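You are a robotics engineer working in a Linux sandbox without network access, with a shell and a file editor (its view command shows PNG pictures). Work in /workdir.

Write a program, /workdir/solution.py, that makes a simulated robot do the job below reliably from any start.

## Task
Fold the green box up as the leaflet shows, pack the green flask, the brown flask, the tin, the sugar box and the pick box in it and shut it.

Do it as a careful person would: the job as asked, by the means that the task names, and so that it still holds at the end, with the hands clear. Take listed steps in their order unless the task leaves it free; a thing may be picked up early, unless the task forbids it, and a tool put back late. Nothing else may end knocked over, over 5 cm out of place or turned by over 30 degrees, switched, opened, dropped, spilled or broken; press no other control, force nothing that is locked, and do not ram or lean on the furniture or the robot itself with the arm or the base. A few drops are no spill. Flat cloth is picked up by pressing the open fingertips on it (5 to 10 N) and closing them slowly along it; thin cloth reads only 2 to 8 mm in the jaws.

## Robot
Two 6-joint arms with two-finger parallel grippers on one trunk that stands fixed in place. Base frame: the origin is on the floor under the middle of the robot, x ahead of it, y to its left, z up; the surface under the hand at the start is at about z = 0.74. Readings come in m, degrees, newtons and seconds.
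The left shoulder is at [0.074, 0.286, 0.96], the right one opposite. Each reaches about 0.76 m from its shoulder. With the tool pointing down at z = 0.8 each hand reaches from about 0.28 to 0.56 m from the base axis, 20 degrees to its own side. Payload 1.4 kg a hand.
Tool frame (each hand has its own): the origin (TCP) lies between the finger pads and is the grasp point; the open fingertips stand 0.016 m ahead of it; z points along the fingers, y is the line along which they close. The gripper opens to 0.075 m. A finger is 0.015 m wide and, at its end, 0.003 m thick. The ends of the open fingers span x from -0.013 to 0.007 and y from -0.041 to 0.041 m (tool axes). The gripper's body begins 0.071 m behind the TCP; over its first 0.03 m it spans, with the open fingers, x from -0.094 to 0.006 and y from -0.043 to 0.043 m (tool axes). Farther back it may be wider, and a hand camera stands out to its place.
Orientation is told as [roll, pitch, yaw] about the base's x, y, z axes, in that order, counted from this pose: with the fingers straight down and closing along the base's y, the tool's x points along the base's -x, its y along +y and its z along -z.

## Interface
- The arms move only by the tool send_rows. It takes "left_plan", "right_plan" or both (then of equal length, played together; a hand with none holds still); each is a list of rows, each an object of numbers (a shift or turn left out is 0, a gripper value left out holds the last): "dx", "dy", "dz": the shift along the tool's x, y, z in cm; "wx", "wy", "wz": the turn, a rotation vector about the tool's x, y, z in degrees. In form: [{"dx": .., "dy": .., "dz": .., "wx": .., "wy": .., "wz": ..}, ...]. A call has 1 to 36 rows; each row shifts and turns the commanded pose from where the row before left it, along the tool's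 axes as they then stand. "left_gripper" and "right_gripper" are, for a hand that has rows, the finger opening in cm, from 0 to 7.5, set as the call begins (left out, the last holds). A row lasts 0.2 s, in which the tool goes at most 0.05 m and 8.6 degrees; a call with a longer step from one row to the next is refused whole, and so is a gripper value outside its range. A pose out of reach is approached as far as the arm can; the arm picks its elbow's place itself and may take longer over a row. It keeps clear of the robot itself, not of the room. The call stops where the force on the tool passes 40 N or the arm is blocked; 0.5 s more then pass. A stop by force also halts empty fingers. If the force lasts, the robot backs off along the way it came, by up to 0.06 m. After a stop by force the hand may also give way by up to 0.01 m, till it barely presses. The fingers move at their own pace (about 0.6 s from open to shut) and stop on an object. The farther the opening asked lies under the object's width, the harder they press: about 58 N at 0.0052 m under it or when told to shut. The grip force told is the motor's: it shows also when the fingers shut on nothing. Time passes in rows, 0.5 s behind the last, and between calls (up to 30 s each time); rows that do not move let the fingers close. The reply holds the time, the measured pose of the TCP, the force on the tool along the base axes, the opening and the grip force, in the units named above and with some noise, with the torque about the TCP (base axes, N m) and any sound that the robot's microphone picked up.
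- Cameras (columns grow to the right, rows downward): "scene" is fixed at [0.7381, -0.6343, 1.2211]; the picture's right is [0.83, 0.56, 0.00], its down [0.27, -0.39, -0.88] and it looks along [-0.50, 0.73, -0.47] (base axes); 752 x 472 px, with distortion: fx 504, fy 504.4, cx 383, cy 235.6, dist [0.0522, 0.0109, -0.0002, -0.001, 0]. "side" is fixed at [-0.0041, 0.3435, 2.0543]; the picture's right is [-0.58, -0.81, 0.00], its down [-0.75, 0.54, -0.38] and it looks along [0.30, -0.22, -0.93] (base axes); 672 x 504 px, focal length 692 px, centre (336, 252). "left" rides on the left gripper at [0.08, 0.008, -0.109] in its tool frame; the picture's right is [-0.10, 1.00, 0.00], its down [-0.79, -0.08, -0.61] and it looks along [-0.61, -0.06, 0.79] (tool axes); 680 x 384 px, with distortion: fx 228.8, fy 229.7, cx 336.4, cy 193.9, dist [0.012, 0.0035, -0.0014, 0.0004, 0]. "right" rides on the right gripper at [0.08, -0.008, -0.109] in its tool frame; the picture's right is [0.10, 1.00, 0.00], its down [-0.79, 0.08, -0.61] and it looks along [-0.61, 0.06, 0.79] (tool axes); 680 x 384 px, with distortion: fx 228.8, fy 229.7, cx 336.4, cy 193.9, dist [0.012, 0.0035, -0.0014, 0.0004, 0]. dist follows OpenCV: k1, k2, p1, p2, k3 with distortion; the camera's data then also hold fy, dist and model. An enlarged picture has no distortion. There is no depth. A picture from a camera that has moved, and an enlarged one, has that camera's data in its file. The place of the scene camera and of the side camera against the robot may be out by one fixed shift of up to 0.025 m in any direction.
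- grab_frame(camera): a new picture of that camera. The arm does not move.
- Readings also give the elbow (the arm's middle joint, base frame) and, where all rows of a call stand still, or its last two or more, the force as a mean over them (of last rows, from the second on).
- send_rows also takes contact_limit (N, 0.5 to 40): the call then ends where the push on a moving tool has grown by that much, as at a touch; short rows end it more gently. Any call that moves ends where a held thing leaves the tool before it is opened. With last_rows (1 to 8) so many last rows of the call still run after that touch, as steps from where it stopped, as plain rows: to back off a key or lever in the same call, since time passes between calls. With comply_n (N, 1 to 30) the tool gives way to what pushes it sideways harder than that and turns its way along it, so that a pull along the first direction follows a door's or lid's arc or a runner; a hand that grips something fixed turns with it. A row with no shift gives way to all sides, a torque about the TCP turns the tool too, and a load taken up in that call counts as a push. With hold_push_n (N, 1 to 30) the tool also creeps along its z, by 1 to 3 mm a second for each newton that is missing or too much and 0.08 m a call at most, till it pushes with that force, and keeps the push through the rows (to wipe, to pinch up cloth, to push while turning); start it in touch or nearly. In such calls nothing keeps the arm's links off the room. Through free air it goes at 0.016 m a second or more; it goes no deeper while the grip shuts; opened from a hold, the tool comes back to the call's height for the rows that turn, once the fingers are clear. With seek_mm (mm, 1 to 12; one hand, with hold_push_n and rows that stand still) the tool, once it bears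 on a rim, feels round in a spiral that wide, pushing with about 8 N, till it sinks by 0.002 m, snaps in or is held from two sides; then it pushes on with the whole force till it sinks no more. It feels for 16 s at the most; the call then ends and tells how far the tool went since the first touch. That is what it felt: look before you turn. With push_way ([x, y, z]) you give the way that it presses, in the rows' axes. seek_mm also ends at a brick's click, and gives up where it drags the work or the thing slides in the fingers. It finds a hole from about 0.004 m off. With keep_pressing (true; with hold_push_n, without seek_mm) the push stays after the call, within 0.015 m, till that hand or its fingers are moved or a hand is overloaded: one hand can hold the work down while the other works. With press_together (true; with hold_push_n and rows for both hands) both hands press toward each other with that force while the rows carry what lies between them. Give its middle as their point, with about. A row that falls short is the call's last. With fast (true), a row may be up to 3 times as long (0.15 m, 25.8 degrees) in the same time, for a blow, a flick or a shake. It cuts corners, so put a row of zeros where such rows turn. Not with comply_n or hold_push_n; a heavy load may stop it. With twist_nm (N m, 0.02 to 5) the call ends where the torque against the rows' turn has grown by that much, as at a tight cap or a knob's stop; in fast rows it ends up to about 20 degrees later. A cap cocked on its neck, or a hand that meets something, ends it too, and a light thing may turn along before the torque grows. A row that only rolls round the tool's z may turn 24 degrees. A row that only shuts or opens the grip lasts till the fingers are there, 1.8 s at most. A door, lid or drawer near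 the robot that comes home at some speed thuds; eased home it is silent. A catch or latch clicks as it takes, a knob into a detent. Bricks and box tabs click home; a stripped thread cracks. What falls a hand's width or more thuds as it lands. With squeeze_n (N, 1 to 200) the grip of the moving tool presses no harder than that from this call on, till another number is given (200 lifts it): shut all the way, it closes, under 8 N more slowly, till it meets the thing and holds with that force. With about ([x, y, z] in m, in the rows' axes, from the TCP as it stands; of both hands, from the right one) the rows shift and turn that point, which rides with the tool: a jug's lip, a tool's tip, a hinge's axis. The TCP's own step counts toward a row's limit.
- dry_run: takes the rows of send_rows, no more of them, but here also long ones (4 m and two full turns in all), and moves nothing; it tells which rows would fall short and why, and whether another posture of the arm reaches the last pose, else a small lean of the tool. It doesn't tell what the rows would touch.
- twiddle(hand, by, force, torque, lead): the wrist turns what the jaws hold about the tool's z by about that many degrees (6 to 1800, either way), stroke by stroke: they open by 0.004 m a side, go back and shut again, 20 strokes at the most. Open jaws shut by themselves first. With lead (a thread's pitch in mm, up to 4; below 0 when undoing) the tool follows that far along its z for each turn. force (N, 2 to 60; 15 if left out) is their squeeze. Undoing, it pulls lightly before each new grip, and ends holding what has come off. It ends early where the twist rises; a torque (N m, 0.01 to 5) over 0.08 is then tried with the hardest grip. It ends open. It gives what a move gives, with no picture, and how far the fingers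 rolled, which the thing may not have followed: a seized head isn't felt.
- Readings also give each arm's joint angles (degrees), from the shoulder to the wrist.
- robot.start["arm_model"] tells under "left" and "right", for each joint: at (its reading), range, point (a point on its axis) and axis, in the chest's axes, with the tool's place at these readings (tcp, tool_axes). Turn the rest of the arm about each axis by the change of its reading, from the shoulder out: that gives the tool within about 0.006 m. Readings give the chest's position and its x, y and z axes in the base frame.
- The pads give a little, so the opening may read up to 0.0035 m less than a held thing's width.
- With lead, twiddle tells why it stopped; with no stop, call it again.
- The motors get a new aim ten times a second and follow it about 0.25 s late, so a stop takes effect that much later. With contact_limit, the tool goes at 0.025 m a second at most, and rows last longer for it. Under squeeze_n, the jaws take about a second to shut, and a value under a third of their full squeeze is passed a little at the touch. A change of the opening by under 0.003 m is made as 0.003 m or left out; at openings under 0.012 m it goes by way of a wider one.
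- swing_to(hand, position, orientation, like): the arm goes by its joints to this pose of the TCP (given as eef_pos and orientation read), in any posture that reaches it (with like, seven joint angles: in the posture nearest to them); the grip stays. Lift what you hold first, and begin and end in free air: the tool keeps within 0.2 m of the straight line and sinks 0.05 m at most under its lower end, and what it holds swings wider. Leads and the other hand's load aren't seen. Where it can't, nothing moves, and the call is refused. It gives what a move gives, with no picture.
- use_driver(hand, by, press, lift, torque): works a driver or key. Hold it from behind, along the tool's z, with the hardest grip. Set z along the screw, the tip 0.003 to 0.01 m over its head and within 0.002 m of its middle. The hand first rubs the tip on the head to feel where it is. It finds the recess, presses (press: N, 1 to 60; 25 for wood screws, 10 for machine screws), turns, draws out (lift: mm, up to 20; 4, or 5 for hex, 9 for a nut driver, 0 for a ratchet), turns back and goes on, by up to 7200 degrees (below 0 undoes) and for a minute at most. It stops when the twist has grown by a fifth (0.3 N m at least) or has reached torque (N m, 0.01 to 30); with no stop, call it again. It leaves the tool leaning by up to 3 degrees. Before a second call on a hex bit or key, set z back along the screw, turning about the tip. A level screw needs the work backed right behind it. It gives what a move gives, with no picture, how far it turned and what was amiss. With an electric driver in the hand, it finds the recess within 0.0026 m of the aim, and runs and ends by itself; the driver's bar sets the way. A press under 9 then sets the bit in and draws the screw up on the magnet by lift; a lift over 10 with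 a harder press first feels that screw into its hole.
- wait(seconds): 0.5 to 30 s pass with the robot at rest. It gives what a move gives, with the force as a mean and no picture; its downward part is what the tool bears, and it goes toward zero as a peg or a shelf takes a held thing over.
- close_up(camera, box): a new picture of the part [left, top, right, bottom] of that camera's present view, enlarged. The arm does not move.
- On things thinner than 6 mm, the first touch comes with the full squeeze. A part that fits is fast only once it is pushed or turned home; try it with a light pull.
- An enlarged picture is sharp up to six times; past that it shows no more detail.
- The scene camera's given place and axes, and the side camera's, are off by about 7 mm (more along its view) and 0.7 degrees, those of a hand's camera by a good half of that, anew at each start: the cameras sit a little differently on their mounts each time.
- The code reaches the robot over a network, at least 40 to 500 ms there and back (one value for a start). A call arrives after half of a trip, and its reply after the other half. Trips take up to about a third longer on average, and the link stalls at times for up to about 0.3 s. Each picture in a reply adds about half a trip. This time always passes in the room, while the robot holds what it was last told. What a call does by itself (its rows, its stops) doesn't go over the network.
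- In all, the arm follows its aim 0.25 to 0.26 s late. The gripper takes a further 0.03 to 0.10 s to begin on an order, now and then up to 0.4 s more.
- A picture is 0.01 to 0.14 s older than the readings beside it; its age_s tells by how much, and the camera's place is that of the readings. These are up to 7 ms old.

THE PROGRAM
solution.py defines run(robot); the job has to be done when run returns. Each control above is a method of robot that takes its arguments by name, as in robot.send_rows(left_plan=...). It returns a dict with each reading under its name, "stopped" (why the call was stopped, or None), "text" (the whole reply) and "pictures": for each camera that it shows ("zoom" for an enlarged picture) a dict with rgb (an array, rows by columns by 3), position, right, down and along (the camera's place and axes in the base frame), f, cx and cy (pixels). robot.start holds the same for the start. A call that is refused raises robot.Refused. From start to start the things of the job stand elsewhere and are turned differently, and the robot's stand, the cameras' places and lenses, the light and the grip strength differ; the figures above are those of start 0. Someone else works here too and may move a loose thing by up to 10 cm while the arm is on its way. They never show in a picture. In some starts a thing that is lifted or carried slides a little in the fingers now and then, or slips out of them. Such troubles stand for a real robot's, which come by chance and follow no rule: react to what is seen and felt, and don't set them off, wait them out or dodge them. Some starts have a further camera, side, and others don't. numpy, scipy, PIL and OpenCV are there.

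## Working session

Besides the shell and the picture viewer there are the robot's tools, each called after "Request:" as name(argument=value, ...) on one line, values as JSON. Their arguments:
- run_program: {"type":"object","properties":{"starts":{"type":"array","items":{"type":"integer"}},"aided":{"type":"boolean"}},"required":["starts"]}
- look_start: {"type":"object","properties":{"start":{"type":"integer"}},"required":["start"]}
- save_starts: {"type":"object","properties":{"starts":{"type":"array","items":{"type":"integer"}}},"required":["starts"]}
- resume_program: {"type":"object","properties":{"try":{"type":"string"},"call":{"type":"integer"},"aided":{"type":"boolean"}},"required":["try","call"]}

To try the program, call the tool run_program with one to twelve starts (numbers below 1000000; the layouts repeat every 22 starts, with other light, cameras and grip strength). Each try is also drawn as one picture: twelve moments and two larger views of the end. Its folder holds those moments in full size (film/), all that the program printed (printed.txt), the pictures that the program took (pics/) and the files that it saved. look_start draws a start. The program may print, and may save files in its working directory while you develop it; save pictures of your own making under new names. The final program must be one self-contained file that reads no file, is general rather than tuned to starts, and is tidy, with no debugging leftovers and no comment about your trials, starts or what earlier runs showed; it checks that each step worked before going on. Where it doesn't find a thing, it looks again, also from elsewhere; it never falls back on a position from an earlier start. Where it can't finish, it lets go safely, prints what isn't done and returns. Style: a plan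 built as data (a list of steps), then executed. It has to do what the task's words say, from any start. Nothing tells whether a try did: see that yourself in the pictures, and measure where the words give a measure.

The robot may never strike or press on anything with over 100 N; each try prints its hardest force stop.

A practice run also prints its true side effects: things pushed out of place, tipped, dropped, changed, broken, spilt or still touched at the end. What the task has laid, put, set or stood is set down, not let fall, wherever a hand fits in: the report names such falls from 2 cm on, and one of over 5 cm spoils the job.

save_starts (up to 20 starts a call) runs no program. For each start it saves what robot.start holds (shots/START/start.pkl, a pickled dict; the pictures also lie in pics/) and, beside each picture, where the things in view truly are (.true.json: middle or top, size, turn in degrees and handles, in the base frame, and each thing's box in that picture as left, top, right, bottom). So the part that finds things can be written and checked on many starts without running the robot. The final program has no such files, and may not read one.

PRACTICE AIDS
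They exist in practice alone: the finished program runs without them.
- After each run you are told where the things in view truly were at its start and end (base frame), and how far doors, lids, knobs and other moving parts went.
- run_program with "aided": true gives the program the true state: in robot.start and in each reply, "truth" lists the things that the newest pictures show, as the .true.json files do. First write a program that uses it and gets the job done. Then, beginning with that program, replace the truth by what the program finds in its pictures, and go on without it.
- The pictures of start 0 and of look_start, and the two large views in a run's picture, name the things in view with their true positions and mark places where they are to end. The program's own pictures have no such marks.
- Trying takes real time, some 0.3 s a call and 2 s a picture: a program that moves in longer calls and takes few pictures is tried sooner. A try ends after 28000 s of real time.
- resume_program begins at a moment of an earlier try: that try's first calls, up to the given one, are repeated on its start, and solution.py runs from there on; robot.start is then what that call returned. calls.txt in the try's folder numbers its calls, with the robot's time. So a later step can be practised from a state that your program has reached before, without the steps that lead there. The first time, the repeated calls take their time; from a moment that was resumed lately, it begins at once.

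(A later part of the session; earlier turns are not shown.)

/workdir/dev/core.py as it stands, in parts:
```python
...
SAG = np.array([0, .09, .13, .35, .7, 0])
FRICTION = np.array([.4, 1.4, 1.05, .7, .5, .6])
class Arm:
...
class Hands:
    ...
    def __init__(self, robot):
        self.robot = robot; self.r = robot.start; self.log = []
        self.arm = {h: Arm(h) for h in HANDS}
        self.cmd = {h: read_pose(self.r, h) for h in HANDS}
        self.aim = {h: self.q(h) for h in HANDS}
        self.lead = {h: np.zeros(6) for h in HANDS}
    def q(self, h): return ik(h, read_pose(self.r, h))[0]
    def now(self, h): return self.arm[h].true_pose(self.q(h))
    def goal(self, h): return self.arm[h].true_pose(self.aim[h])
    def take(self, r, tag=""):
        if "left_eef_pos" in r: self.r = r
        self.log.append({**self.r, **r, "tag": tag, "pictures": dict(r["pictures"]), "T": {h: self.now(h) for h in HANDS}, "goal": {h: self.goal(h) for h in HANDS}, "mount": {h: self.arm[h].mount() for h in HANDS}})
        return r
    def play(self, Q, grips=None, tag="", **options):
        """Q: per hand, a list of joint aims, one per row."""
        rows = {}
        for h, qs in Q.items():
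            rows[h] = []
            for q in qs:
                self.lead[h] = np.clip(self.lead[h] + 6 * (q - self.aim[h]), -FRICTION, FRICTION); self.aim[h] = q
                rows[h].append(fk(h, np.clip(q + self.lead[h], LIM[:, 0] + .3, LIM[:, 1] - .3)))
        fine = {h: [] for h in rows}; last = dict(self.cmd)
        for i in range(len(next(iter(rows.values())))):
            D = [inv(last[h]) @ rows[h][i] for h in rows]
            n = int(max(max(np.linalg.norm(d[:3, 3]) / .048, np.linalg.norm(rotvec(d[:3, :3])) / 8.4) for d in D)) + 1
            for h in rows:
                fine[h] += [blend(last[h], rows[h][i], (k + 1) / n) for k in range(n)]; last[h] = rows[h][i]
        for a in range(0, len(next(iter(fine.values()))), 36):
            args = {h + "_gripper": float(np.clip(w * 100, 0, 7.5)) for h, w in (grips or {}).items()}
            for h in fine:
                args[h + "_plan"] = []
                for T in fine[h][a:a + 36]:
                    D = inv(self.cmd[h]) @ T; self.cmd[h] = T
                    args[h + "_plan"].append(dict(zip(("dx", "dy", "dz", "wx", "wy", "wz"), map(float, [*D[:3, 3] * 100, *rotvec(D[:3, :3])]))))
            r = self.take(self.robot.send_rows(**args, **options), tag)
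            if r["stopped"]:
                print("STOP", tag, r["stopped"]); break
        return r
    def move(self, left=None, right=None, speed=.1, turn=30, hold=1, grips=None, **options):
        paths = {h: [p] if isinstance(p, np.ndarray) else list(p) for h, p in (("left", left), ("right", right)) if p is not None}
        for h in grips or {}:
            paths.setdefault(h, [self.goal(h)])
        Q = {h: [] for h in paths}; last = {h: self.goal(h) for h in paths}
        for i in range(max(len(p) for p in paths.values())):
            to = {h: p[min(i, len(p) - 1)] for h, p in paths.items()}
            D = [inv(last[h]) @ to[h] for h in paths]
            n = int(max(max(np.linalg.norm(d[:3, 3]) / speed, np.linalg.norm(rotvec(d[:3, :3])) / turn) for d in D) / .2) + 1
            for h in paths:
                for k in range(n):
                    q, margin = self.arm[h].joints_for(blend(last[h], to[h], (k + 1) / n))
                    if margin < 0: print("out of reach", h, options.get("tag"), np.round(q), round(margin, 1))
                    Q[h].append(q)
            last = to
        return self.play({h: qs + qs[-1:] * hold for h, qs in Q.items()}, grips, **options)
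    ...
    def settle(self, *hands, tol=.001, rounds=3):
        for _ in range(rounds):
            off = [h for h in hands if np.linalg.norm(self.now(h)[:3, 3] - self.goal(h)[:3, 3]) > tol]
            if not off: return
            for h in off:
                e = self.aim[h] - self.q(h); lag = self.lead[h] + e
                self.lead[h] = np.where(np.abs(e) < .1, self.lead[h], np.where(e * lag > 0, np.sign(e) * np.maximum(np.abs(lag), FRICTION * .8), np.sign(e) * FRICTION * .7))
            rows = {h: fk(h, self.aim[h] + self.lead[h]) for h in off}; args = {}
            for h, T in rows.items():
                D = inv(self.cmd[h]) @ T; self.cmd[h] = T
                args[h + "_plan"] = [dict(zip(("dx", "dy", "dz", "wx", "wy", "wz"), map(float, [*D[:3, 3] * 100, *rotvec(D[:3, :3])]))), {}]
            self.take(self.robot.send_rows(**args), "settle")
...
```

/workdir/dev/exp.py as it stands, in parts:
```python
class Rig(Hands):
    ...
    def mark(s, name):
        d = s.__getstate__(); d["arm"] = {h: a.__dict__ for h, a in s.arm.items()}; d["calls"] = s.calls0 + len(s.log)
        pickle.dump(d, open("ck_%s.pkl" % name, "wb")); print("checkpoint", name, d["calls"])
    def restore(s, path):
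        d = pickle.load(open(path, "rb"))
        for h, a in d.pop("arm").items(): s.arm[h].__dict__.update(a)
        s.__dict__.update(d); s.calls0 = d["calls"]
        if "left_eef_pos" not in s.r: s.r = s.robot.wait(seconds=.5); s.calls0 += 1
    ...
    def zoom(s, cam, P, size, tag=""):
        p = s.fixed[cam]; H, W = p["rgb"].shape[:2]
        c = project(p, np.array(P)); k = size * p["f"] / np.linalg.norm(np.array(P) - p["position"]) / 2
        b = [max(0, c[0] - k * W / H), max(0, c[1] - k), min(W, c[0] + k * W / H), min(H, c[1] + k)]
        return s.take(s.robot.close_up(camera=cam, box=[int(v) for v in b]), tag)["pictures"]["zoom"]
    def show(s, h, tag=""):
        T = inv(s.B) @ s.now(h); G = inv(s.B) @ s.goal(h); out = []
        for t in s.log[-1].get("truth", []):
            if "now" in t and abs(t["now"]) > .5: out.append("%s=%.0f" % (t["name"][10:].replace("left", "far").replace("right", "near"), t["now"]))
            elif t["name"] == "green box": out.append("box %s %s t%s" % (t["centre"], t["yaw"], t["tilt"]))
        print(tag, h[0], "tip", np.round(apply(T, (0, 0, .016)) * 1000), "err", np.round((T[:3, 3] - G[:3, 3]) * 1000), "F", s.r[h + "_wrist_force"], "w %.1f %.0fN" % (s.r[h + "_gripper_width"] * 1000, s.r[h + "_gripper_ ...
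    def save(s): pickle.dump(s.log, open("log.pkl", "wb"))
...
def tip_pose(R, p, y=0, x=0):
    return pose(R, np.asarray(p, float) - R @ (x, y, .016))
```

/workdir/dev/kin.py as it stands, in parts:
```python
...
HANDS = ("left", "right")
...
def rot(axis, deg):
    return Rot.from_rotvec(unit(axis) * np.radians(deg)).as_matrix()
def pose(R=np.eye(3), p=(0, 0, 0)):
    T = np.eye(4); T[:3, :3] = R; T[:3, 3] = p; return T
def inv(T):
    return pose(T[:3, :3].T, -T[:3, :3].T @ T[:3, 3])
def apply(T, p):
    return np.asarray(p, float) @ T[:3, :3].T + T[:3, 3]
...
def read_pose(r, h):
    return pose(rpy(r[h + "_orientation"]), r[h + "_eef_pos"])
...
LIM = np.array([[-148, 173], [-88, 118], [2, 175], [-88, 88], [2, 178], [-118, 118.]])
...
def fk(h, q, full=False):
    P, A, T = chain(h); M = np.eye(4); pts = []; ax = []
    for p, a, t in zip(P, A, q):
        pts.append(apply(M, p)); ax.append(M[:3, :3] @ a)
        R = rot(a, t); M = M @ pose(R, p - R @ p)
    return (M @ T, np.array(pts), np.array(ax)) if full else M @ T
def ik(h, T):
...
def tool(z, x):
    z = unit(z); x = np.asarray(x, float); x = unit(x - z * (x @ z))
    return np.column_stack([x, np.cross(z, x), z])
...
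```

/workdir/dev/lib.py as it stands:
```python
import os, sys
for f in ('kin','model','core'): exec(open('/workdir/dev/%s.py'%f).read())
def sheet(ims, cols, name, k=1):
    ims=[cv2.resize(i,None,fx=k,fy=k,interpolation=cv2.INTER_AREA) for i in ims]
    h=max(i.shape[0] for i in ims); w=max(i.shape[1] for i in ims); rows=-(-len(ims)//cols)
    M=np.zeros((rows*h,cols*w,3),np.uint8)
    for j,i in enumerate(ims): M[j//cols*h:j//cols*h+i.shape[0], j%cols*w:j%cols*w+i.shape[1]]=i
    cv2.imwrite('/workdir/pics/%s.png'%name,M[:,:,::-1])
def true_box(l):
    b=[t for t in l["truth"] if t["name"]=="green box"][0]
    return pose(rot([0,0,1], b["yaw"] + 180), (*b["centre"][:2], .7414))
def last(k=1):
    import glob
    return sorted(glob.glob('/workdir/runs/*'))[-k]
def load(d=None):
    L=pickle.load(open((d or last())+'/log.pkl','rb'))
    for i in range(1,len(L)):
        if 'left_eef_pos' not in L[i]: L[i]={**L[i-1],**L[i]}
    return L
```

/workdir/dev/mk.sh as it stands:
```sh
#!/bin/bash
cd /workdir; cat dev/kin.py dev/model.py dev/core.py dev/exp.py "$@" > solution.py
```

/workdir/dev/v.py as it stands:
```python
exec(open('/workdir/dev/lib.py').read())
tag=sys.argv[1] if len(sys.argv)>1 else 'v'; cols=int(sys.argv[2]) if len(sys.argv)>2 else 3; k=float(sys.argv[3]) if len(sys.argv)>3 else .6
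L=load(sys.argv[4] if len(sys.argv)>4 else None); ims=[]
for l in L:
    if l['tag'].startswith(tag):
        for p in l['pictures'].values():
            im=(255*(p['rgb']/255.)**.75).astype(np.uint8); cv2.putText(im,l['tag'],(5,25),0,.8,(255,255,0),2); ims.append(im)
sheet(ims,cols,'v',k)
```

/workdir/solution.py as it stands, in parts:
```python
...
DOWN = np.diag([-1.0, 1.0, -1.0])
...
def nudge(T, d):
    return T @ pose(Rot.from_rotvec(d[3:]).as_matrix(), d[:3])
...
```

Request:
resume_program(try="007_start0", call=28, aided=true)

```text
start 0: the program ran to its end; ended at 111 s after 29 calls; force stops 0; side effects: none; picture: runs/008_start0/film.png
truly, at the start (base frame, m): green box middle [0.371, 0.251, 0.741], turned -179.0 degrees; green flask middle [0.387, -0.256, 0.758], turned -86.0 degrees; green box inside top [0.371, 0.249, 0.743], turned -179.0 degrees; brown flask middle [0.311, -0.262, 0.758], turned -86.0 degrees; tin middle [0.519, -0.201, 0.757], turned -86.0 degrees; sugar box middle [0.526, -0.291, 0.758], turned -86.0 degrees; pick box middle [0.456, -0.251, 0.757], turned -86.0 degrees; green box right lid wing middle [0.251, 0.035, 0.741], turned to 0.0 degrees (shut 90.0, open 0.0); green box lid middle [0.373, 0.04, 0.741], turned to 0.0 degrees (shut 90.0, open 0.0); green box right back ear middle [0.239, 0.142, 0.741], turned to 0.0 degrees (shut 90.0, open 0.0); green box back wall middle [0.372, 0.143, 0.741], turned to -0.0 degrees (shut 90.0, open 0.0); green box lid flap middle [0.374, -0.059, 0.741], turned to 0.0 degrees (shut 90.0, open 0.0); kit goods board middle [0.418, -0.254, 0.744], turned -86.0 degrees; green box right side middle [0.238, 0.25, 0.741], turned to 0.0 degrees (shut 90.0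, open 0.0); green box left lid wing middle [0.496, 0.038, 0.741], turned to 0.0 degrees (shut 90.0, open 0.0); green box left back ear middle [0.505, 0.145, 0.741], turned to 0.0 degrees (shut 90.0, open 0.0)
truly, at the end (base frame, m): green box middle [0.376, 0.25, 0.742], turned -178.0 degrees; green flask middle [0.387, -0.256, 0.758], turned -86.0 degrees; green box inside top [0.376, 0.248, 0.743], turned -178.0 degrees; brown flask middle [0.311, -0.262, 0.758], turned -86.0 degrees; tin middle [0.519, -0.201, 0.757], turned -86.0 degrees; sugar box middle [0.526, -0.291, 0.758], turned -86.0 degrees; pick box middle [0.456, -0.251, 0.757], turned -86.0 degrees; green box left side middle [0.509, 0.253, 0.742], turned to 0.6 degrees (shut 90.0, open 0.0); green box left back ear middle [0.512, 0.146, 0.742], turned to 0.0 degrees (shut 90.0, open 0.0); green box left front ear middle [0.506, 0.361, 0.742], turned to 0.0 degrees (shut 90.0, open 0.0); box leaflet middle [0.683, 0.213, 0.873], turned -92.0 degrees; green box back wall middle [0.379, 0.141, 0.742], turned to 0.0 degrees (shut 90.0, open 0.0); green box front wall middle [0.373, 0.358, 0.742], turned to 0.0 degrees (shut 90.0, open 0.0); green box wall top middle [0.372, 0.388, 0.742], turned to 0.0 degrees (shut 90.0, open 0.0); green box inner wall middle [0.372, 0.417, 0.742], turned to 0.0 degrees (shut 90.0, open 0.0); green box left lid wing middle [0.504, 0.038, 0.742], turned to 0.0 degrees (shut 90.0, open 0.0)
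truly, parts that move: green box right lid wing turns from 90 (shut) to 0 (open) degrees: 0 at the start, 0 to 0 on the way, 0 at the end; green box lid turns from 90 (shut) to 0 (open) degrees: 0 at the start, 0 to 0 on the way, 0 at the end; green box right back ear turns from 90 (shut) to 0 (open) degrees: 0 at the start, 0 to 0 on the way, 0 at the end; green box back wall turns from 90 (shut) to 0 (open) degrees: -0 at the start, -0 to -0 on the way, 0 at the end; green box lid flap turns from 90 (shut) to 0 (open) degrees: 0 at the start, 0 to 0 on the way, 0 at the end; green box right side turns from 90 (shut) to 0 (open) degrees: 0 at the start, 0 to 0 on the way, 0 at the end; green box left lid wing turns from 90 (shut) to 0 (open) degrees: 0 at the start, 0 to 0 on the way, 0 at the end; green box left back ear turns from 90 (shut) to 0 (open) degrees: 0 at the start, 0 to 0 on the way, 0 at the end
press l tip [123.   2.  -4.] err [-4.  2. 23.] F [-6.1, -0.1, 12.1] w 74.6 0N | box [0.37, 0.251, 0.742] -179.0 t0
close l tip [125.   0.  -1.] err [ 7. -0. 25.] F [6.2, -1.5, 9.1] w 67.6 5N | box [0.369, 0.251, 0.741] -179.0 t0, far side=2
1 0.064 l tip [126.   0.   0.] err [ 7. -0. 25.] F [6.0, -1.0, 9.3] w 65.0 2N | box [0.369, 0.251, 0.741] -179.0 t0, far side=5
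4 0.064 l tip [125.  -0.   2.] err [ 7. -0. 25.] F [3.8, -0.3, 8.7] w 64.5 0N | box [0.369, 0.251, 0.741] -179.0 t0, far side=1
7 0.061 l tip [124.   0.   4.] err [ 7. -0. 25.] F [3.7, -1.6, 9.8] w 61.4 0N | box [0.369, 0.251, 0.741] -179.0 t0, far side=1
11 0.061 l tip [124.   0.   6.] err [ 7. -0. 25.] F [2.2, -0.8, 11.0] w 61.4 0N | box [0.369, 0.251, 0.741] -179.0 t0, far side=1
17 0.058 l tip [122.   0.   9.] err [ 8.  0. 25.] F [-0.5, -0.6, 11.0] w 58.5 0N | box [0.37, 0.251, 0.741] -179.0 t0, far side=1
25 0.050 l tip [125.   1.  12.] err [ 7.  0. 26.] F [-1.1, -0.2, 10.1] w 50.2 0N | box [0.376, 0.251, 0.742] -179.0 t0, far side=1
28 0.040 l tip [127.  -0.  11.] err [13. -1. 26.] F [-1.7, -0.3, 9.9] w 40.3 0N | box [0.381, 0.251, 0.741] -179.0 t0, far side=1
28 0.030 l tip [125.  -2.   9.] err [16. -2. 26.] F [-0.6, -1.0, 8.7] w 29.9 0N | box [0.381, 0.251, 0.741] -179.0 t0, far side=1
28 0.020 l tip [124.  -3.   7.] err [18. -3. 26.] F [-0.2, -0.6, 7.3] w 19.8 0N | box [0.381, 0.251, 0.741] -179.0 t0, far side=1
28 0.012 l tip [121.  -2.   5.] err [20. -3. 26.] F [0.7, -0.8, 6.5] w 11.7 0N | box [0.381, 0.251, 0.741] -179.0 t0, far side=1
38 0.012 l tip [122.  -2.   5.] err [21. -2. 25.] F [-3.6, -0.5, 11.6] w 11.4 0N | box [0.383, 0.251, 0.741] -179.0 t0, far side=1
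45 0.012 l tip [121.  -3.   7.] err [21. -3. 26.] F [0.2, -0.4, 9.0] w 11.4 0N | box [0.383, 0.251, 0.741] -179.0 t0, far side=1
back l tip [126.  -3.   0.] err [20. -3. 10.] F [-4.8, 0.2, 3.8] w 20.3 0N | box [0.382, 0.25, 0.741] -179.0 t0, far side=1
open l tip [135.  -4.   1.] err [10. -4. 11.] F [-6.6, -0.3, 4.7] w 69.9 0N | box [0.376, 0.25, 0.741] -179.0 t0, far side=1
up l tip [123.   0.  88.] err [-1.  0. -2.] F [-1.1, -0.7, -3.3] w 70.2 0N | box [0.376, 0.25, 0.742] -178.0 t0, far side=1
wait l tip [123.   1.  90.] err [-1.  1.  0.] F [-2.3, -0.9, -2.5] w 70.2 0N | box [0.376, 0.25, 0.742] -178.0 t0, far side=1
wait l tip [124.   1.  92.] err [0. 1. 2.] F [-1.6, -0.2, -1.6] w 70.2 0N | box [0.376, 0.25, 0.742] -178.0 t0, far side=1
```

```bash
cd /workdir; python3 dev/v.py
```

```text
(no output)
```

View /workdir/pics/v.png

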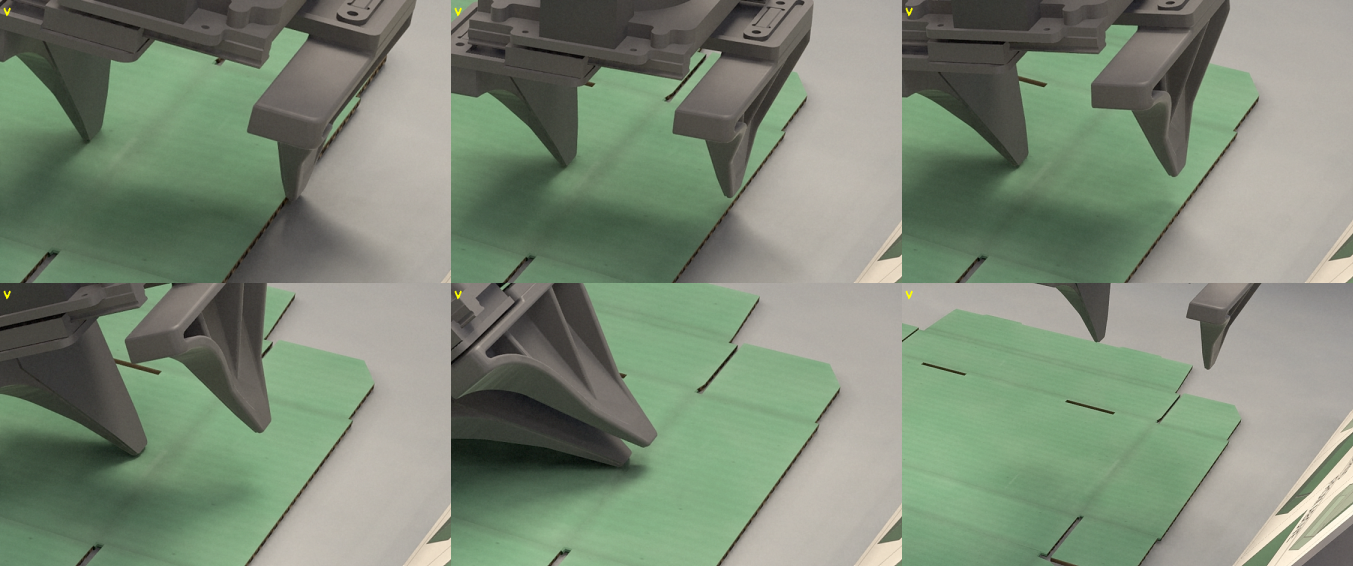

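```bash
cd /workdir; cat > dev/e2.py <<'EOF'
def run(robot):
    g = Rig(robot); g.restore("/workdir/runs/007_start0/ck_hover.pkl")
    try:
        B = g.B; h = "left"
        def P(beta, w, ua=.089, z=-.025):
            R = rot((0, -1, 0), beta) @ tool((0, 0, -1), (0, 1, 0))
            s = np.sign(R[0, 1])
            return B @ tip_pose(R, (ua, 0, z), y=-s * w / 2)
        g.move(left=P(-3, .075, z=.012), grips={h: .075}); g.settle(h)
        g.move(left=P(-3, .075), speed=.03); g.show(h, "press")
        g.move(left=[P(-3, .07, ua=.085), P(-3, .069, ua=.085), P(10, .066, ua=.085), P(22, .058, ua=.085)], grips={h: .055}, squeeze_n=5, turn=20); g.show(h, "close"); g.zoom("scene", apply(B, (.14, 0, .01)), .12, "v")
        for beta, w in [(28, .045), (28, .03), (28, .02), (28, .012), (38, .012), (45, .012)]:
            g.move(left=P(beta, w, ua=.088), grips={h: w}, speed=.04, turn=15); g.show(h, "%d %.3f" % (beta, w))
            if w in (.045, .02) or beta == 45: g.zoom("scene", apply(B, (.12, 0, .02)), .14, "v")
        g.move(left=P(0, .02, ua=.095, z=-.01), grips={h: .02}); g.show(h, "back")
        g.move(left=P(0, .07, z=-.01), grips={h: .07}); g.show(h, "open")
        g.move(left=P(0, .07, z=.09)); g.show(h, "up"); g.zoom("scene", apply(B, (.12, 0, .03)), .2, "v")
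        for i in range(2): g.take(robot.wait(seconds=10)); g.show(h, "wait")
    finally: g.save()
EOF
dev/mk.sh dev/e2.py
```

```text
(no output)
```

Request:
resume_program(try="007_start0", call=28, aided=true)

```text
start 0: the program ran to its end; ended at 105 s after 22 calls; force stops 0; side effects: none; picture: runs/009_start0/film.png
truly, at the start (base frame, m): green box middle [0.371, 0.251, 0.741], turned -179.0 degrees; green flask middle [0.387, -0.256, 0.758], turned -86.0 degrees; green box inside top [0.371, 0.249, 0.743], turned -179.0 degrees; brown flask middle [0.311, -0.262, 0.758], turned -86.0 degrees; tin middle [0.519, -0.201, 0.757], turned -86.0 degrees; sugar box middle [0.526, -0.291, 0.758], turned -86.0 degrees; pick box middle [0.456, -0.251, 0.757], turned -86.0 degrees; green box right lid wing middle [0.251, 0.035, 0.741], turned to 0.0 degrees (shut 90.0, open 0.0); green box lid middle [0.373, 0.04, 0.741], turned to 0.0 degrees (shut 90.0, open 0.0); green box right back ear middle [0.239, 0.142, 0.741], turned to 0.0 degrees (shut 90.0, open 0.0); green box back wall middle [0.372, 0.143, 0.741], turned to -0.0 degrees (shut 90.0, open 0.0); green box lid flap middle [0.374, -0.059, 0.741], turned to 0.0 degrees (shut 90.0, open 0.0); kit goods board middle [0.418, -0.254, 0.744], turned -86.0 degrees; green box right side middle [0.238, 0.25, 0.741], turned to 0.0 degrees (shut 90.0, open 0.0); green box left lid wing middle [0.496, 0.038, 0.741], turned to 0.0 degrees (shut 90.0, open 0.0); green box left back ear middle [0.505, 0.145, 0.741], turned to 0.0 degrees (shut 90.0, open 0.0)
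truly, at the end (base frame, m): green box middle [0.381, 0.252, 0.742], turned -180.0 degrees; green flask middle [0.387, -0.256, 0.758], turned -86.0 degrees; green box inside top [0.381, 0.25, 0.743], turned -180.0 degrees; brown flask middle [0.311, -0.262, 0.758], turned -86.0 degrees; tin middle [0.519, -0.201, 0.757], turned -86.0 degrees; sugar box middle [0.526, -0.291, 0.758], turned -86.0 degrees; pick box middle [0.456, -0.251, 0.757], turned -86.0 degrees; green box left side middle [0.514, 0.252, 0.742], turned to 0.0 degrees (shut 90.0, open 0.0); green box left back ear middle [0.514, 0.145, 0.742], turned to 0.0 degrees (shut 90.0, open 0.0); green box left front ear middle [0.513, 0.36, 0.742], turned to 0.0 degrees (shut 90.0, open 0.0); box leaflet middle [0.683, 0.213, 0.873], turned -92.0 degrees; green box back wall middle [0.381, 0.144, 0.741], turned to -0.0 degrees (shut 90.0, open 0.0); green box front wall middle [0.38, 0.36, 0.742], turned to 0.0 degrees (shut 90.0, open 0.0); green box wall top middle [0.38, 0.39, 0.742], turned to -0.0 degrees (shut 90.0, open 0.0); green box inner wall middle [0.38, 0.419, 0.742], turned to -0.0 degrees (shut 90.0, open 0.0); green box left lid wing middle [0.504, 0.038, 0.742], turned to 0.0 degrees (shut 90.0, open 0.0)
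truly, parts that move: green box right lid wing turns from 90 (shut) to 0 (open) degrees: 0 at the start, 0 to 0 on the way, 0 at the end; green box lid turns from 90 (shut) to 0 (open) degrees: 0 at the start, 0 to 0 on the way, 0 at the end; green box right back ear turns from 90 (shut) to 0 (open) degrees: 0 at the start, 0 to 0 on the way, 0 at the end; green box back wall turns from 90 (shut) to 0 (open) degrees: -0 at the start, -0 to -0 on the way, -0 at the end; green box lid flap turns from 90 (shut) to 0 (open) degrees: 0 at the start, 0 to 0 on the way, 0 at the end; green box right side turns from 90 (shut) to 0 (open) degrees: 0 at the start, 0 to 0 on the way, 0 at the end; green box left lid wing turns from 90 (shut) to 0 (open) degrees: 0 at the start, 0 to 0 on the way, 0 at the end; green box left back ear turns from 90 (shut) to 0 (open) degrees: 0 at the start, 0 to 0 on the way, 0 at the end
press l tip [125.  -0.  -4.] err [-1. -0. 23.] F [-4.0, -0.1, 12.1] w 74.6 0N | box [0.371, 0.251, 0.741] -179.0 t0
close l tip [121.   0.  11.] err [ 9. -0. 25.] F [-1.2, -1.7, 13.3] w 55.9 0N | box [0.372, 0.251, 0.741] -179.0 t0
28 0.045 l tip [120.   0.  12.] err [11. -0. 26.] F [-1.8, -0.6, 8.9] w 43.4 0N | box [0.377, 0.252, 0.741] -180.0 t0
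28 0.030 l tip [118.  -1.  10.] err [16. -1. 27.] F [-0.4, -0.5, 6.7] w 30.7 0N | box [0.378, 0.252, 0.741] -180.0 t0
28 0.020 l tip [116.  -2.   7.] err [18. -2. 27.] F [0.7, -0.3, 6.8] w 21.3 0N | box [0.378, 0.252, 0.741] -180.0 t0
28 0.012 l tip [114.  -3.   5.] err [20. -3. 26.] F [0.9, 1.1, 5.9] w 12.0 0N | box [0.378, 0.252, 0.741] -180.0 t0
38 0.012 l tip [114.  -2.   6.] err [20. -2. 26.] F [-2.1, -0.9, 12.8] w 11.7 0N | box [0.379, 0.252, 0.741] -180.0 t0
45 0.012 l tip [113.  -3.   7.] err [20. -3. 26.] F [-1.1, -0.4, 9.9] w 11.7 0N | box [0.379, 0.252, 0.741] -180.0 t0
back l tip [126.  -2.  -0.] err [20. -2. 10.] F [-4.6, 0.4, 4.5] w 19.5 0N | box [0.386, 0.252, 0.741] 180.0 t0
open l tip [137.  -2.   0.] err [12. -2. 10.] F [-5.2, -0.4, 4.2] w 69.7 0N | box [0.381, 0.252, 0.741] -180.0 t0
up l tip [125.   1.  88.] err [ 1.  1. -2.] F [-0.3, -1.6, -2.5] w 69.7 0N | box [0.381, 0.252, 0.742] -180.0 t0
wait l tip [125.   2.  90.] err [ 1.  1. -0.] F [1.5, -0.2, -2.7] w 69.7 0N | box [0.381, 0.252, 0.742] -180.0 t0
wait l tip [126.   2.  91.] err [2. 2. 1.] F [1.0, -0.3, -2.5] w 69.7 0N | box [0.381, 0.252, 0.742] -180.0 t0
```

```bash
cd /workdir; python3 dev/v.py
```

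```text
(no output)
```

View /workdir/pics/v.png

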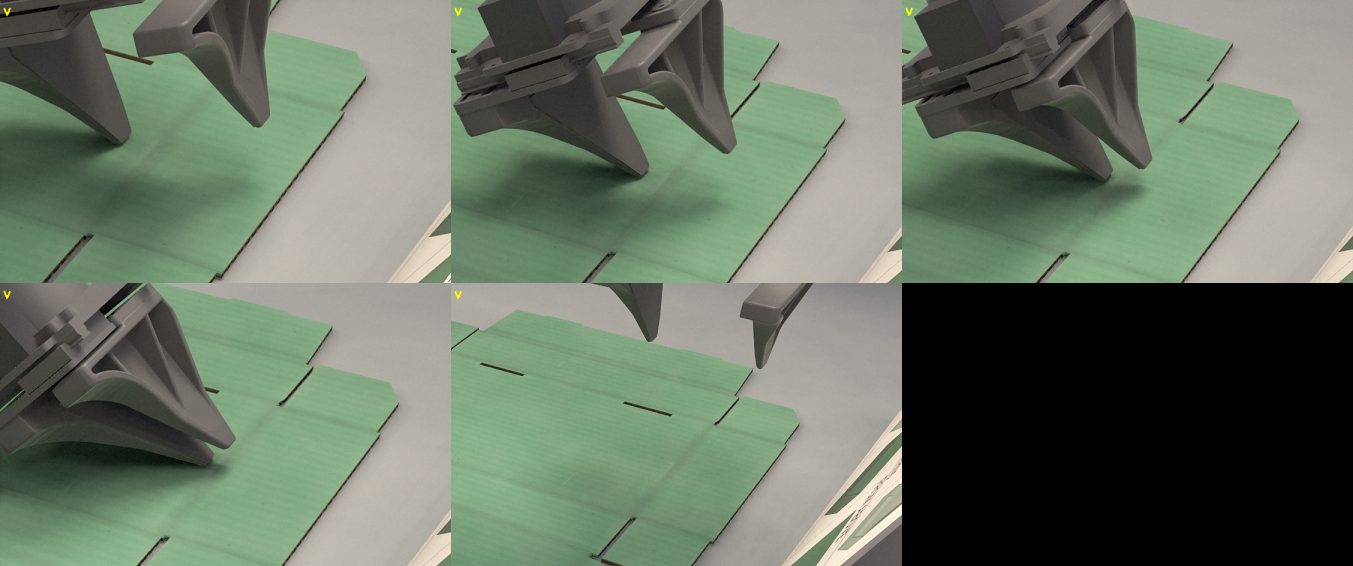

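```bash
cd /workdir; cat > /tmp/a.py <<'EOF'
exec(open('/workdir/dev/lib.py').read())
for run in ('runs/005_start19','runs/004_start12'):
  L=load(run)
  for h in HANDS:
    X=[];Y=[]
    for l in L:
        if l['tag']: continue
        q=ik(h,read_pose(l,h))[0]; T,P,A=fk(h,q,True)
        F=np.array(l[h+'_wrist_force']);M=np.array(l[h+'_ft_torque'])
        tau=np.array([a@(np.cross(T[:3,3]-p,F)+M) for p,a in zip(P,A)])
        X.append(np.radians(ik(h,l['cmd'][h])[0]-q));Y.append(-tau)
    X=np.array(X);Y=np.array(Y)
    print(h,[ (round(float(np.polyfit(X[:,j],Y[:,j],1)[0]),1),round(float(np.polyfit(X[:,j],Y[:,j],1)[1]),2),round(float(np.corrcoef(X[:,j],Y[:,j])[0,1]),2)) for j in range(6)])
L=load('runs/009_start0');h='left'
for l in L:
    if l['tag']: continue
    q=ik(h,read_pose(l,h))[0]; T,P,A=fk(h,q,True)
    F=np.array(l[h+'_wrist_force']);M=np.array(l[h+'_ft_torque'])
    tau=np.array([a@(np.cross(T[:3,3]-p,F)+M) for p,a in zip(P,A)])
    print(np.round(ik(h,l['goal'][h])[0]-ik(h,l['T'][h])[0],1),np.round(-tau,2))
EOF
python3 /tmp/a.py
```

```text
left [(32.1, -0.02, 0.27), (-17.3, -0.18, -0.66), (73.8, 0.04, 0.86), (-36.8, -0.25, -0.66), (3.0, -0.03, 0.24), (4.1, -0.01, 0.47)]
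right [(14.6, -0.01, 0.2), (-7.5, -0.28, -0.26), (71.8, 0.39, 0.74), (-32.9, 0.39, -0.38), (-3.5, 0.0, -0.27), (2.5, 0.02, 0.29)]
left [(-160.1, 0.08, -0.71), (-36.2, -0.11, -0.47), (55.8, -0.57, 0.77), (-3.3, -0.93, -0.1), (25.4, 0.33, 0.39), (-4.4, -0.15, -0.26)]
right [(14.1, 0.17, 0.43), (-7.6, 0.13, -0.39), (65.8, 0.53, 1.0), (-66.9, 0.32, -0.99), (-324.4, 1.66, -0.68), (-5.2, 0.03, -0.48)]
[-0.1 -0.8  0.  -0.   0.  -0. ] [-0.18  0.88  2.54  2.01 -0.03  0.33]
[-0.2  2.8  0.4 -3.4 -0.3 -0.1] [-0.37  4.56  1.38 -0.83 -0.29 -0.07]
[-0.5  3.3  0.8 -2.4 -2.1  0.2] [-0.89  4.68  2.54  0.46 -0.22  0.28]
[-0.5  3.6 -0.3  0.2 -2.5  0.4] [-0.41  2.96  1.34  0.4  -0.29  0.2 ]
[-0.3  3.4 -0.1  1.2 -2.2  0.4] [-0.26  2.49  1.47  0.61 -0.29  0.2 ]
[-0.3  3.2 -0.3  2.3 -2.   0.6] [-0.17  2.69  1.87  0.83 -0.3   0.28]
[-0.2  3.   0.4  1.7 -1.6  0.5] [ 0.46  2.33  1.59  0.71 -0.52  0.25]
[-0.3  1.9  0.1  4.2 -2.6  0.9] [-0.5   4.54  2.16  1.55 -0.5   0.28]
[-0.1  1.4  0.2  5.3 -2.1  1.1] [-0.19  3.57  1.66  1.48 -0.48  0.28]
[ 0.   0.9  0.7  2.8 -1.1  0.1] [ 0.03  1.04 -0.66 -0.95 -0.17 -0.29]
[-0.2  0.9  0.9  0.7 -0.8 -0. ] [-0.39  0.75 -0.94 -1.21  0.01 -0.29]
[ 0.1 -0.3 -0.   0.3 -0.2  0. ] [-0.71 -0.96 -0.51  0.09  0.34 -0.02]
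[ 0.1 -0.2  0.2  0.  -0.3 -0. ] [-0.   -0.89 -0.12  0.44  0.03  0.06]
[ 0.2  0.1  0.1  0.2 -0.2  0. ] [-0.06 -0.89 -0.25  0.29  0.07  0.02]
```

```bash
cd /workdir; python3 - <<'EOF'
s=open('dev/core.py').read()
s=s.replace('''        self.lead = {h: np.zeros(6) for h in HANDS}
''','''        self.lead = {h: np.zeros(6) for h in HANDS}
        self.load = {h: np.zeros(6) for h in HANDS}
''')
s=s.replace('''FRICTION = np''','''STIFFNESS = np.array([80, 80, 80, 10, 10, 10])
def strain(h, q, load):
    """How far the joints' aim must lie beyond q to exert load: a force (base axes) and its torque arm (tool axes)."""
    T, P, A = fk(h, q, True)
    return np.degrees(np.cross(A, apply(T, load[3:]) - P) @ load[:3] / STIFFNESS)
FRICTION = np''')
s=s.replace('''    def play(self, Q, grips=None, tag="", **options):''','''    def play(self, Q, grips=None, tag="", loads=None, ramp=None, **options):''')
s=s.replace('''            for q in qs:
                self.lead[h]''','''            old = self.load[h].copy(); self.load[h] = np.array((loads or {}).get(h, old), float)
            for i, q in enumerate(qs):
                t = min(1, (i + 1) / (ramp or max(1, len(qs) - 1)))
                give = strain(h, q, old) * (1 - t) + strain(h, q, self.load[h]) * t
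                self.lead[h]''')
s=s.replace("np.clip(q + self.lead[h], LIM","np.clip(q + give + self.lead[h], LIM")
s=s.replace("fk(h, self.aim[h] + self.lead[h]) for h in off","fk(h, self.aim[h] + self.lead[h] + strain(h, self.aim[h], self.load[h])) for h in off")
s=s.replace("        for h in grips or {}:\n","        for h in [*(grips or {}), *options.get(\"loads\", {})]:\n")
open('dev/core.py','w').write(s)
EOF
cat >> dev/exp.py <<'EOF'
def angle(g, name):
    name = "green box " + name.replace("far", "left").replace("near", "right")
    return [t["now"] for t in g.log[-1]["truth"] if t["name"] == name][0]
def true_B(g):
    b = [t for t in g.log[-1]["truth"] if t["name"] == "green box"][0]
    return pose(rot([0, 0, 1], b["yaw"] + 180), (*b["centre"][:2], .7414))
EOF
cat > dev/e2.py <<'EOF'
def run(robot):
    g = Rig(robot); g.restore("/workdir/runs/007_start0/ck_hover.pkl")
    try:
        B = g.B; h = "left"; off = B @ inv(true_B(g))
        def P(beta, w, ua=.090, z=.0014):
            R = rot((0, -1, 0), beta) @ tool((0, 0, -1), (0, 1, 0))
            s = np.sign(R[0, 1])
            return B @ tip_pose(R, (ua, 0, z), y=-s * w / 2)
        def down(f, y): return {h: np.r_[0, 0, -f, 0, y * np.sign(tool((0, 0, -1), (0, 1, 0))[0, 1]), .016]}
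        for sq, f in ((4, 10), (7, 14), (12, 20)):
            g.move(left=P(-2.5, .075, z=.012), grips={h: .075}, loads=down(0, 0)); g.settle(h)
            g.move(left=P(-2.5, .075), speed=.03); g.move(loads=down(f, -.02), hold=3); g.show(h, "press")
            g.move(left=P(-2.5, .069), grips={h: .055}, squeeze_n=sq, hold=2, loads=down(f, -.03)); g.show(h, "close")
            g.move(left=[P(10, .066), P(22, .058)], turn=20, loads=down(f, -.03)); g.show(h, "roll"); g.zoom("scene", apply(B, (.14, 0, .01)), .12, "v")
            if angle(g, "far side") > 10: break
            g.move(left=P(0, .075, z=.02), loads=down(0, 0), grips={h: .075}); B = off @ true_B(g)
        for beta, w in [(28, .045), (28, .03), (28, .02), (28, .012), (38, .012), (45, .012)]:
            g.move(left=P(beta, w, ua=.094), grips={h: w}, speed=.04, turn=15, loads=down(6, -w / 2), squeeze_n=20); g.show(h, "%d %.3f" % (beta, w))
            if w in (.045, .02) or beta == 45: g.zoom("scene", apply(B, (.12, 0, .02)), .14, "v")
        g.move(left=P(0, .02, ua=.095), grips={h: .02}); g.show(h, "back")
        g.move(left=P(0, .075), grips={h: .075}, loads=down(0, 0)); g.show(h, "open")
        g.move(left=P(0, .075, z=.09)); g.show(h, "up"); g.zoom("scene", apply(B, (.12, 0, .03)), .2, "v")
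        for i in range(2): g.take(robot.wait(seconds=10)); g.show(h, "wait")
    finally: g.save()
EOF
dev/mk.sh dev/e2.py
```

```text
(no output)
```

Request:
resume_program(try="007_start0", call=28, aided=true)

```text
start 0: the program crashed; ended at 60 s after 0 calls; force stops 0; side effects: none; picture: runs/010_start0/film.png
truly, at the start (base frame, m): green box middle [0.371, 0.251, 0.741], turned -179.0 degrees; green flask middle [0.387, -0.256, 0.758], turned -86.0 degrees; green box inside top [0.371, 0.249, 0.743], turned -179.0 degrees; brown flask middle [0.311, -0.262, 0.758], turned -86.0 degrees; tin middle [0.519, -0.201, 0.757], turned -86.0 degrees; sugar box middle [0.526, -0.291, 0.758], turned -86.0 degrees; pick box middle [0.456, -0.251, 0.757], turned -86.0 degrees; green box right lid wing middle [0.251, 0.035, 0.741], turned to 0.0 degrees (shut 90.0, open 0.0); green box lid middle [0.373, 0.04, 0.741], turned to 0.0 degrees (shut 90.0, open 0.0); green box right back ear middle [0.239, 0.142, 0.741], turned to 0.0 degrees (shut 90.0, open 0.0); green box back wall middle [0.372, 0.143, 0.741], turned to -0.0 degrees (shut 90.0, open 0.0); green box lid flap middle [0.374, -0.059, 0.741], turned to 0.0 degrees (shut 90.0, open 0.0); kit goods board middle [0.418, -0.254, 0.744], turned -86.0 degrees; green box right side middle [0.238, 0.25, 0.741], turned to 0.0 degrees (shut 90.0, open 0.0); green box left lid wing middle [0.496, 0.038, 0.741], turned to 0.0 degrees (shut 90.0, open 0.0); green box left back ear middle [0.505, 0.145, 0.741], turned to 0.0 degrees (shut 90.0, open 0.0)
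truly, at the end (base frame, m): green box middle [0.371, 0.251, 0.741], turned -179.0 degrees; green flask middle [0.387, -0.256, 0.758], turned -86.0 degrees; green box inside top [0.371, 0.249, 0.743], turned -179.0 degrees; brown flask middle [0.311, -0.262, 0.758], turned -86.0 degrees; tin middle [0.519, -0.201, 0.757], turned -86.0 degrees; sugar box middle [0.526, -0.291, 0.758], turned -86.0 degrees; pick box middle [0.456, -0.251, 0.757], turned -86.0 degrees; green box left side middle [0.504, 0.253, 0.741], turned to 0.0 degrees (shut 90.0, open 0.0); green box left back ear middle [0.505, 0.145, 0.741], turned to 0.0 degrees (shut 90.0, open 0.0); green box left front ear middle [0.503, 0.36, 0.741], turned to -0.0 degrees (shut 90.0, open 0.0); green box back wall middle [0.372, 0.143, 0.741], turned to -0.0 degrees (shut 90.0, open 0.0); green box front wall middle [0.37, 0.359, 0.741], turned to -0.0 degrees (shut 90.0, open 0.0); green box wall top middle [0.369, 0.389, 0.741], turned to -0.0 degrees (shut 90.0, open 0.0); box leaflet middle [0.683, 0.213, 0.873], turned -92.0 degrees; green box inner wall middle [0.369, 0.419, 0.741], turned to -0.0 degrees (shut 90.0, open 0.0); green box left lid wing middle [0.496, 0.038, 0.741], turned to 0.0 degrees (shut 90.0, open 0.0)
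truly, parts that move: green box right lid wing turns from 90 (shut) to 0 (open) degrees: 0 at the start, 0 to 0 on the way, 0 at the end; green box lid turns from 90 (shut) to 0 (open) degrees: 0 at the start, 0 to 0 on the way, 0 at the end; green box right back ear turns from 90 (shut) to 0 (open) degrees: 0 at the start, 0 to 0 on the way, 0 at the end; green box back wall turns from 90 (shut) to 0 (open) degrees: -0 at the start, -0 to -0 on the way, -0 at the end; green box lid flap turns from 90 (shut) to 0 (open) degrees: 0 at the start, 0 to 0 on the way, 0 at the end; green box right side turns from 90 (shut) to 0 (open) degrees: 0 at the start, 0 to 0 on the way, 0 at the end; green box left lid wing turns from 90 (shut) to 0 (open) degrees: 0 at the start, 0 to 0 on the way, 0 at the end; green box left back ear turns from 90 (shut) to 0 (open) degrees: 0 at the start, 0 to 0 on the way, 0 at the end
Traceback (most recent call last):
  File "solution.py", line 439, in run
    B = g.B; h = "left"; off = B @ inv(true_B(g))
                                       ~~~~~~^^^
  File "solution.py", line 434, in true_B
    b = [t for t in g.log[-1]["truth"] if t["name"] == "green box"][0]
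                    ~~~~~^^^^
IndexError: list index out of range
```

```bash
cd /workdir; python3 dev/v.py v 4 .45
```

```text
Traceback (most recent call last):
  File "/workdir/dev/v.py", line 8, in <module>
    sheet(ims,cols,'v',k)
    ~~~~~^^^^^^^^^^^^^^^^
  File "<string>", line 5, in sheet
ValueError: max() iterable argument is empty
```

View /workdir/pics/v.png

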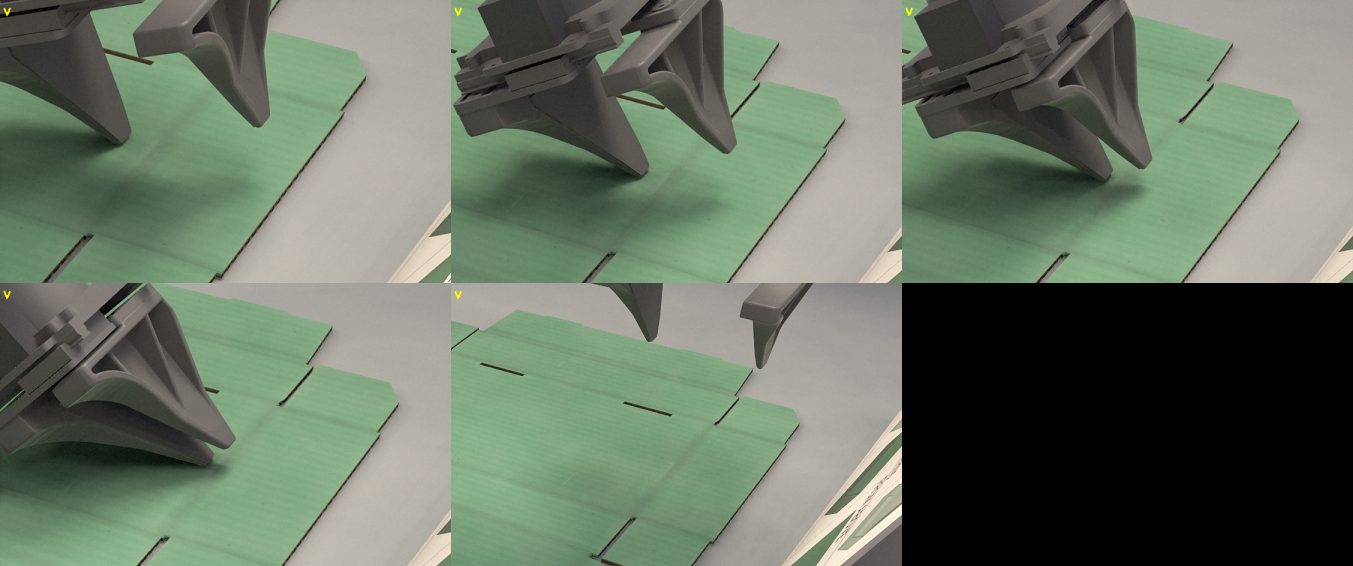

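```bash
cd /workdir; sed -i 's/g.log\[-1\]\["truth"\]/(g.log[-1] if g.log else g.r)["truth"]/' dev/exp.py; cat > dev/mock.py <<'EOF'
"""Ideal robot, to catch crashes and reach problems: mock.py RUN_DIR [call]"""
import sys, os, runpy
exec(open('/workdir/dev/lib.py').read())
L=load(sys.argv[1]); k=int(sys.argv[2]) if len(sys.argv)>2 else len(L)
class R:
    class Refused(Exception): pass
    def __init__(s):
        s.start=dict(L[min(k,len(L))-1]); s.cmd={h:read_pose(s.start,h) for h in HANDS}; s.r=dict(s.start); s.n=0
        s.pics={c:p for l in L[:k] for c,p in l['pictures'].items()}
        s.r['truth']=list({t['name']:t for l in L[:k] for t in l.get('truth',[])}.values())
    def send_rows(s,**a):
        s.n+=1
        for h in HANDS:
            for r in a.get(h+'_plan',[]):
                d=[r.get(x,0) for x in('dx','dy','dz','wx','wy','wz')]
                assert np.linalg.norm(d[:3])<=5 and np.linalg.norm(d[3:])<=8.6,d
                s.cmd[h]=nudge(s.cmd[h],np.r_[np.array(d[:3])/100,np.radians(d[3:])])
            s.r[h+'_eef_pos']=list(s.cmd[h][:3,3]); s.r[h+'_orientation']=list(Rot.from_matrix(s.cmd[h][:3,:3]@DOWN).as_euler('xyz',degrees=True))
            if h+'_gripper' in a: s.r[h+'_gripper_width']=a[h+'_gripper']/100
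        return dict(s.r,pictures={},stopped=None)
    def wait(s,seconds): return dict(s.r,pictures={},stopped=None)
    def grab_frame(s,camera): return dict(pictures={camera:s.pics.get(camera) or next(iter(s.pics.values()))},stopped=None,truth=s.r['truth'])
    def close_up(s,camera,box): return dict(pictures={'zoom':s.pics.get('zoom') or s.pics[camera]},stopped=None,truth=s.r['truth'])
os.makedirs('/tmp/mock',exist_ok=True); os.chdir('/tmp/mock')
import io, contextlib
buf=io.StringIO(); r=R()
try:
    with contextlib.redirect_stdout(buf): runpy.run_path('/workdir/solution.py')['run'](r)
finally:
    bad=[l for l in buf.getvalue().splitlines() if 'reach' in l]
    print('mock calls',r.n,'reach problems',len(bad),*bad[:4],sep='\n' if bad else ' ')
EOF
dev/mk.sh dev/e2.py; python3 dev/mock.py runs/007_start0 28
```

```text
mock calls 8 reach problems 0Traceback (most recent call last):
  File "/workdir/dev/mock.py", line 28, in <module>
    with contextlib.redirect_stdout(buf): runpy.run_path('/workdir/solution.py')['run'](r)
                                          ~~~~~~~~~~~~~~~~~~~~~~~~~~~~~~~~~~~~~~~~~~~~~^^^
  File "/workdir/solution.py", line 449, in run
    g.move(left=[P(10, .066), P(22, .058)], turn=20, loads=down(f, -.03)); g.show(h, "roll"); g.zoom("scene", apply(B, (.14, 0, .01)), .12, "v")
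                                                                                              ~~~~~~^^^^^^^^^^^^^^^^^^^^^^^^^^^^^^^^^^^^^^^^^^^^
  File "/workdir/solution.py", line 398, in zoom
    return s.take(s.robot.close_up(camera=cam, box=[int(v) for v in b]), tag)["pictures"]["zoom"]
                  ~~~~~~~~~~~~~~~~^^^^^^^^^^^^^^^^^^^^^^^^^^^^^^^^^^^^^
  File "/workdir/dev/mock.py", line 23, in close_up
    def close_up(s,camera,box): return dict(pictures={'zoom':s.pics.get('zoom') or s.pics[camera]},stopped=None,truth=s.r['truth'])
                                                                                   ~~~~~~^^^^^^^^
KeyError: 'scene'
```

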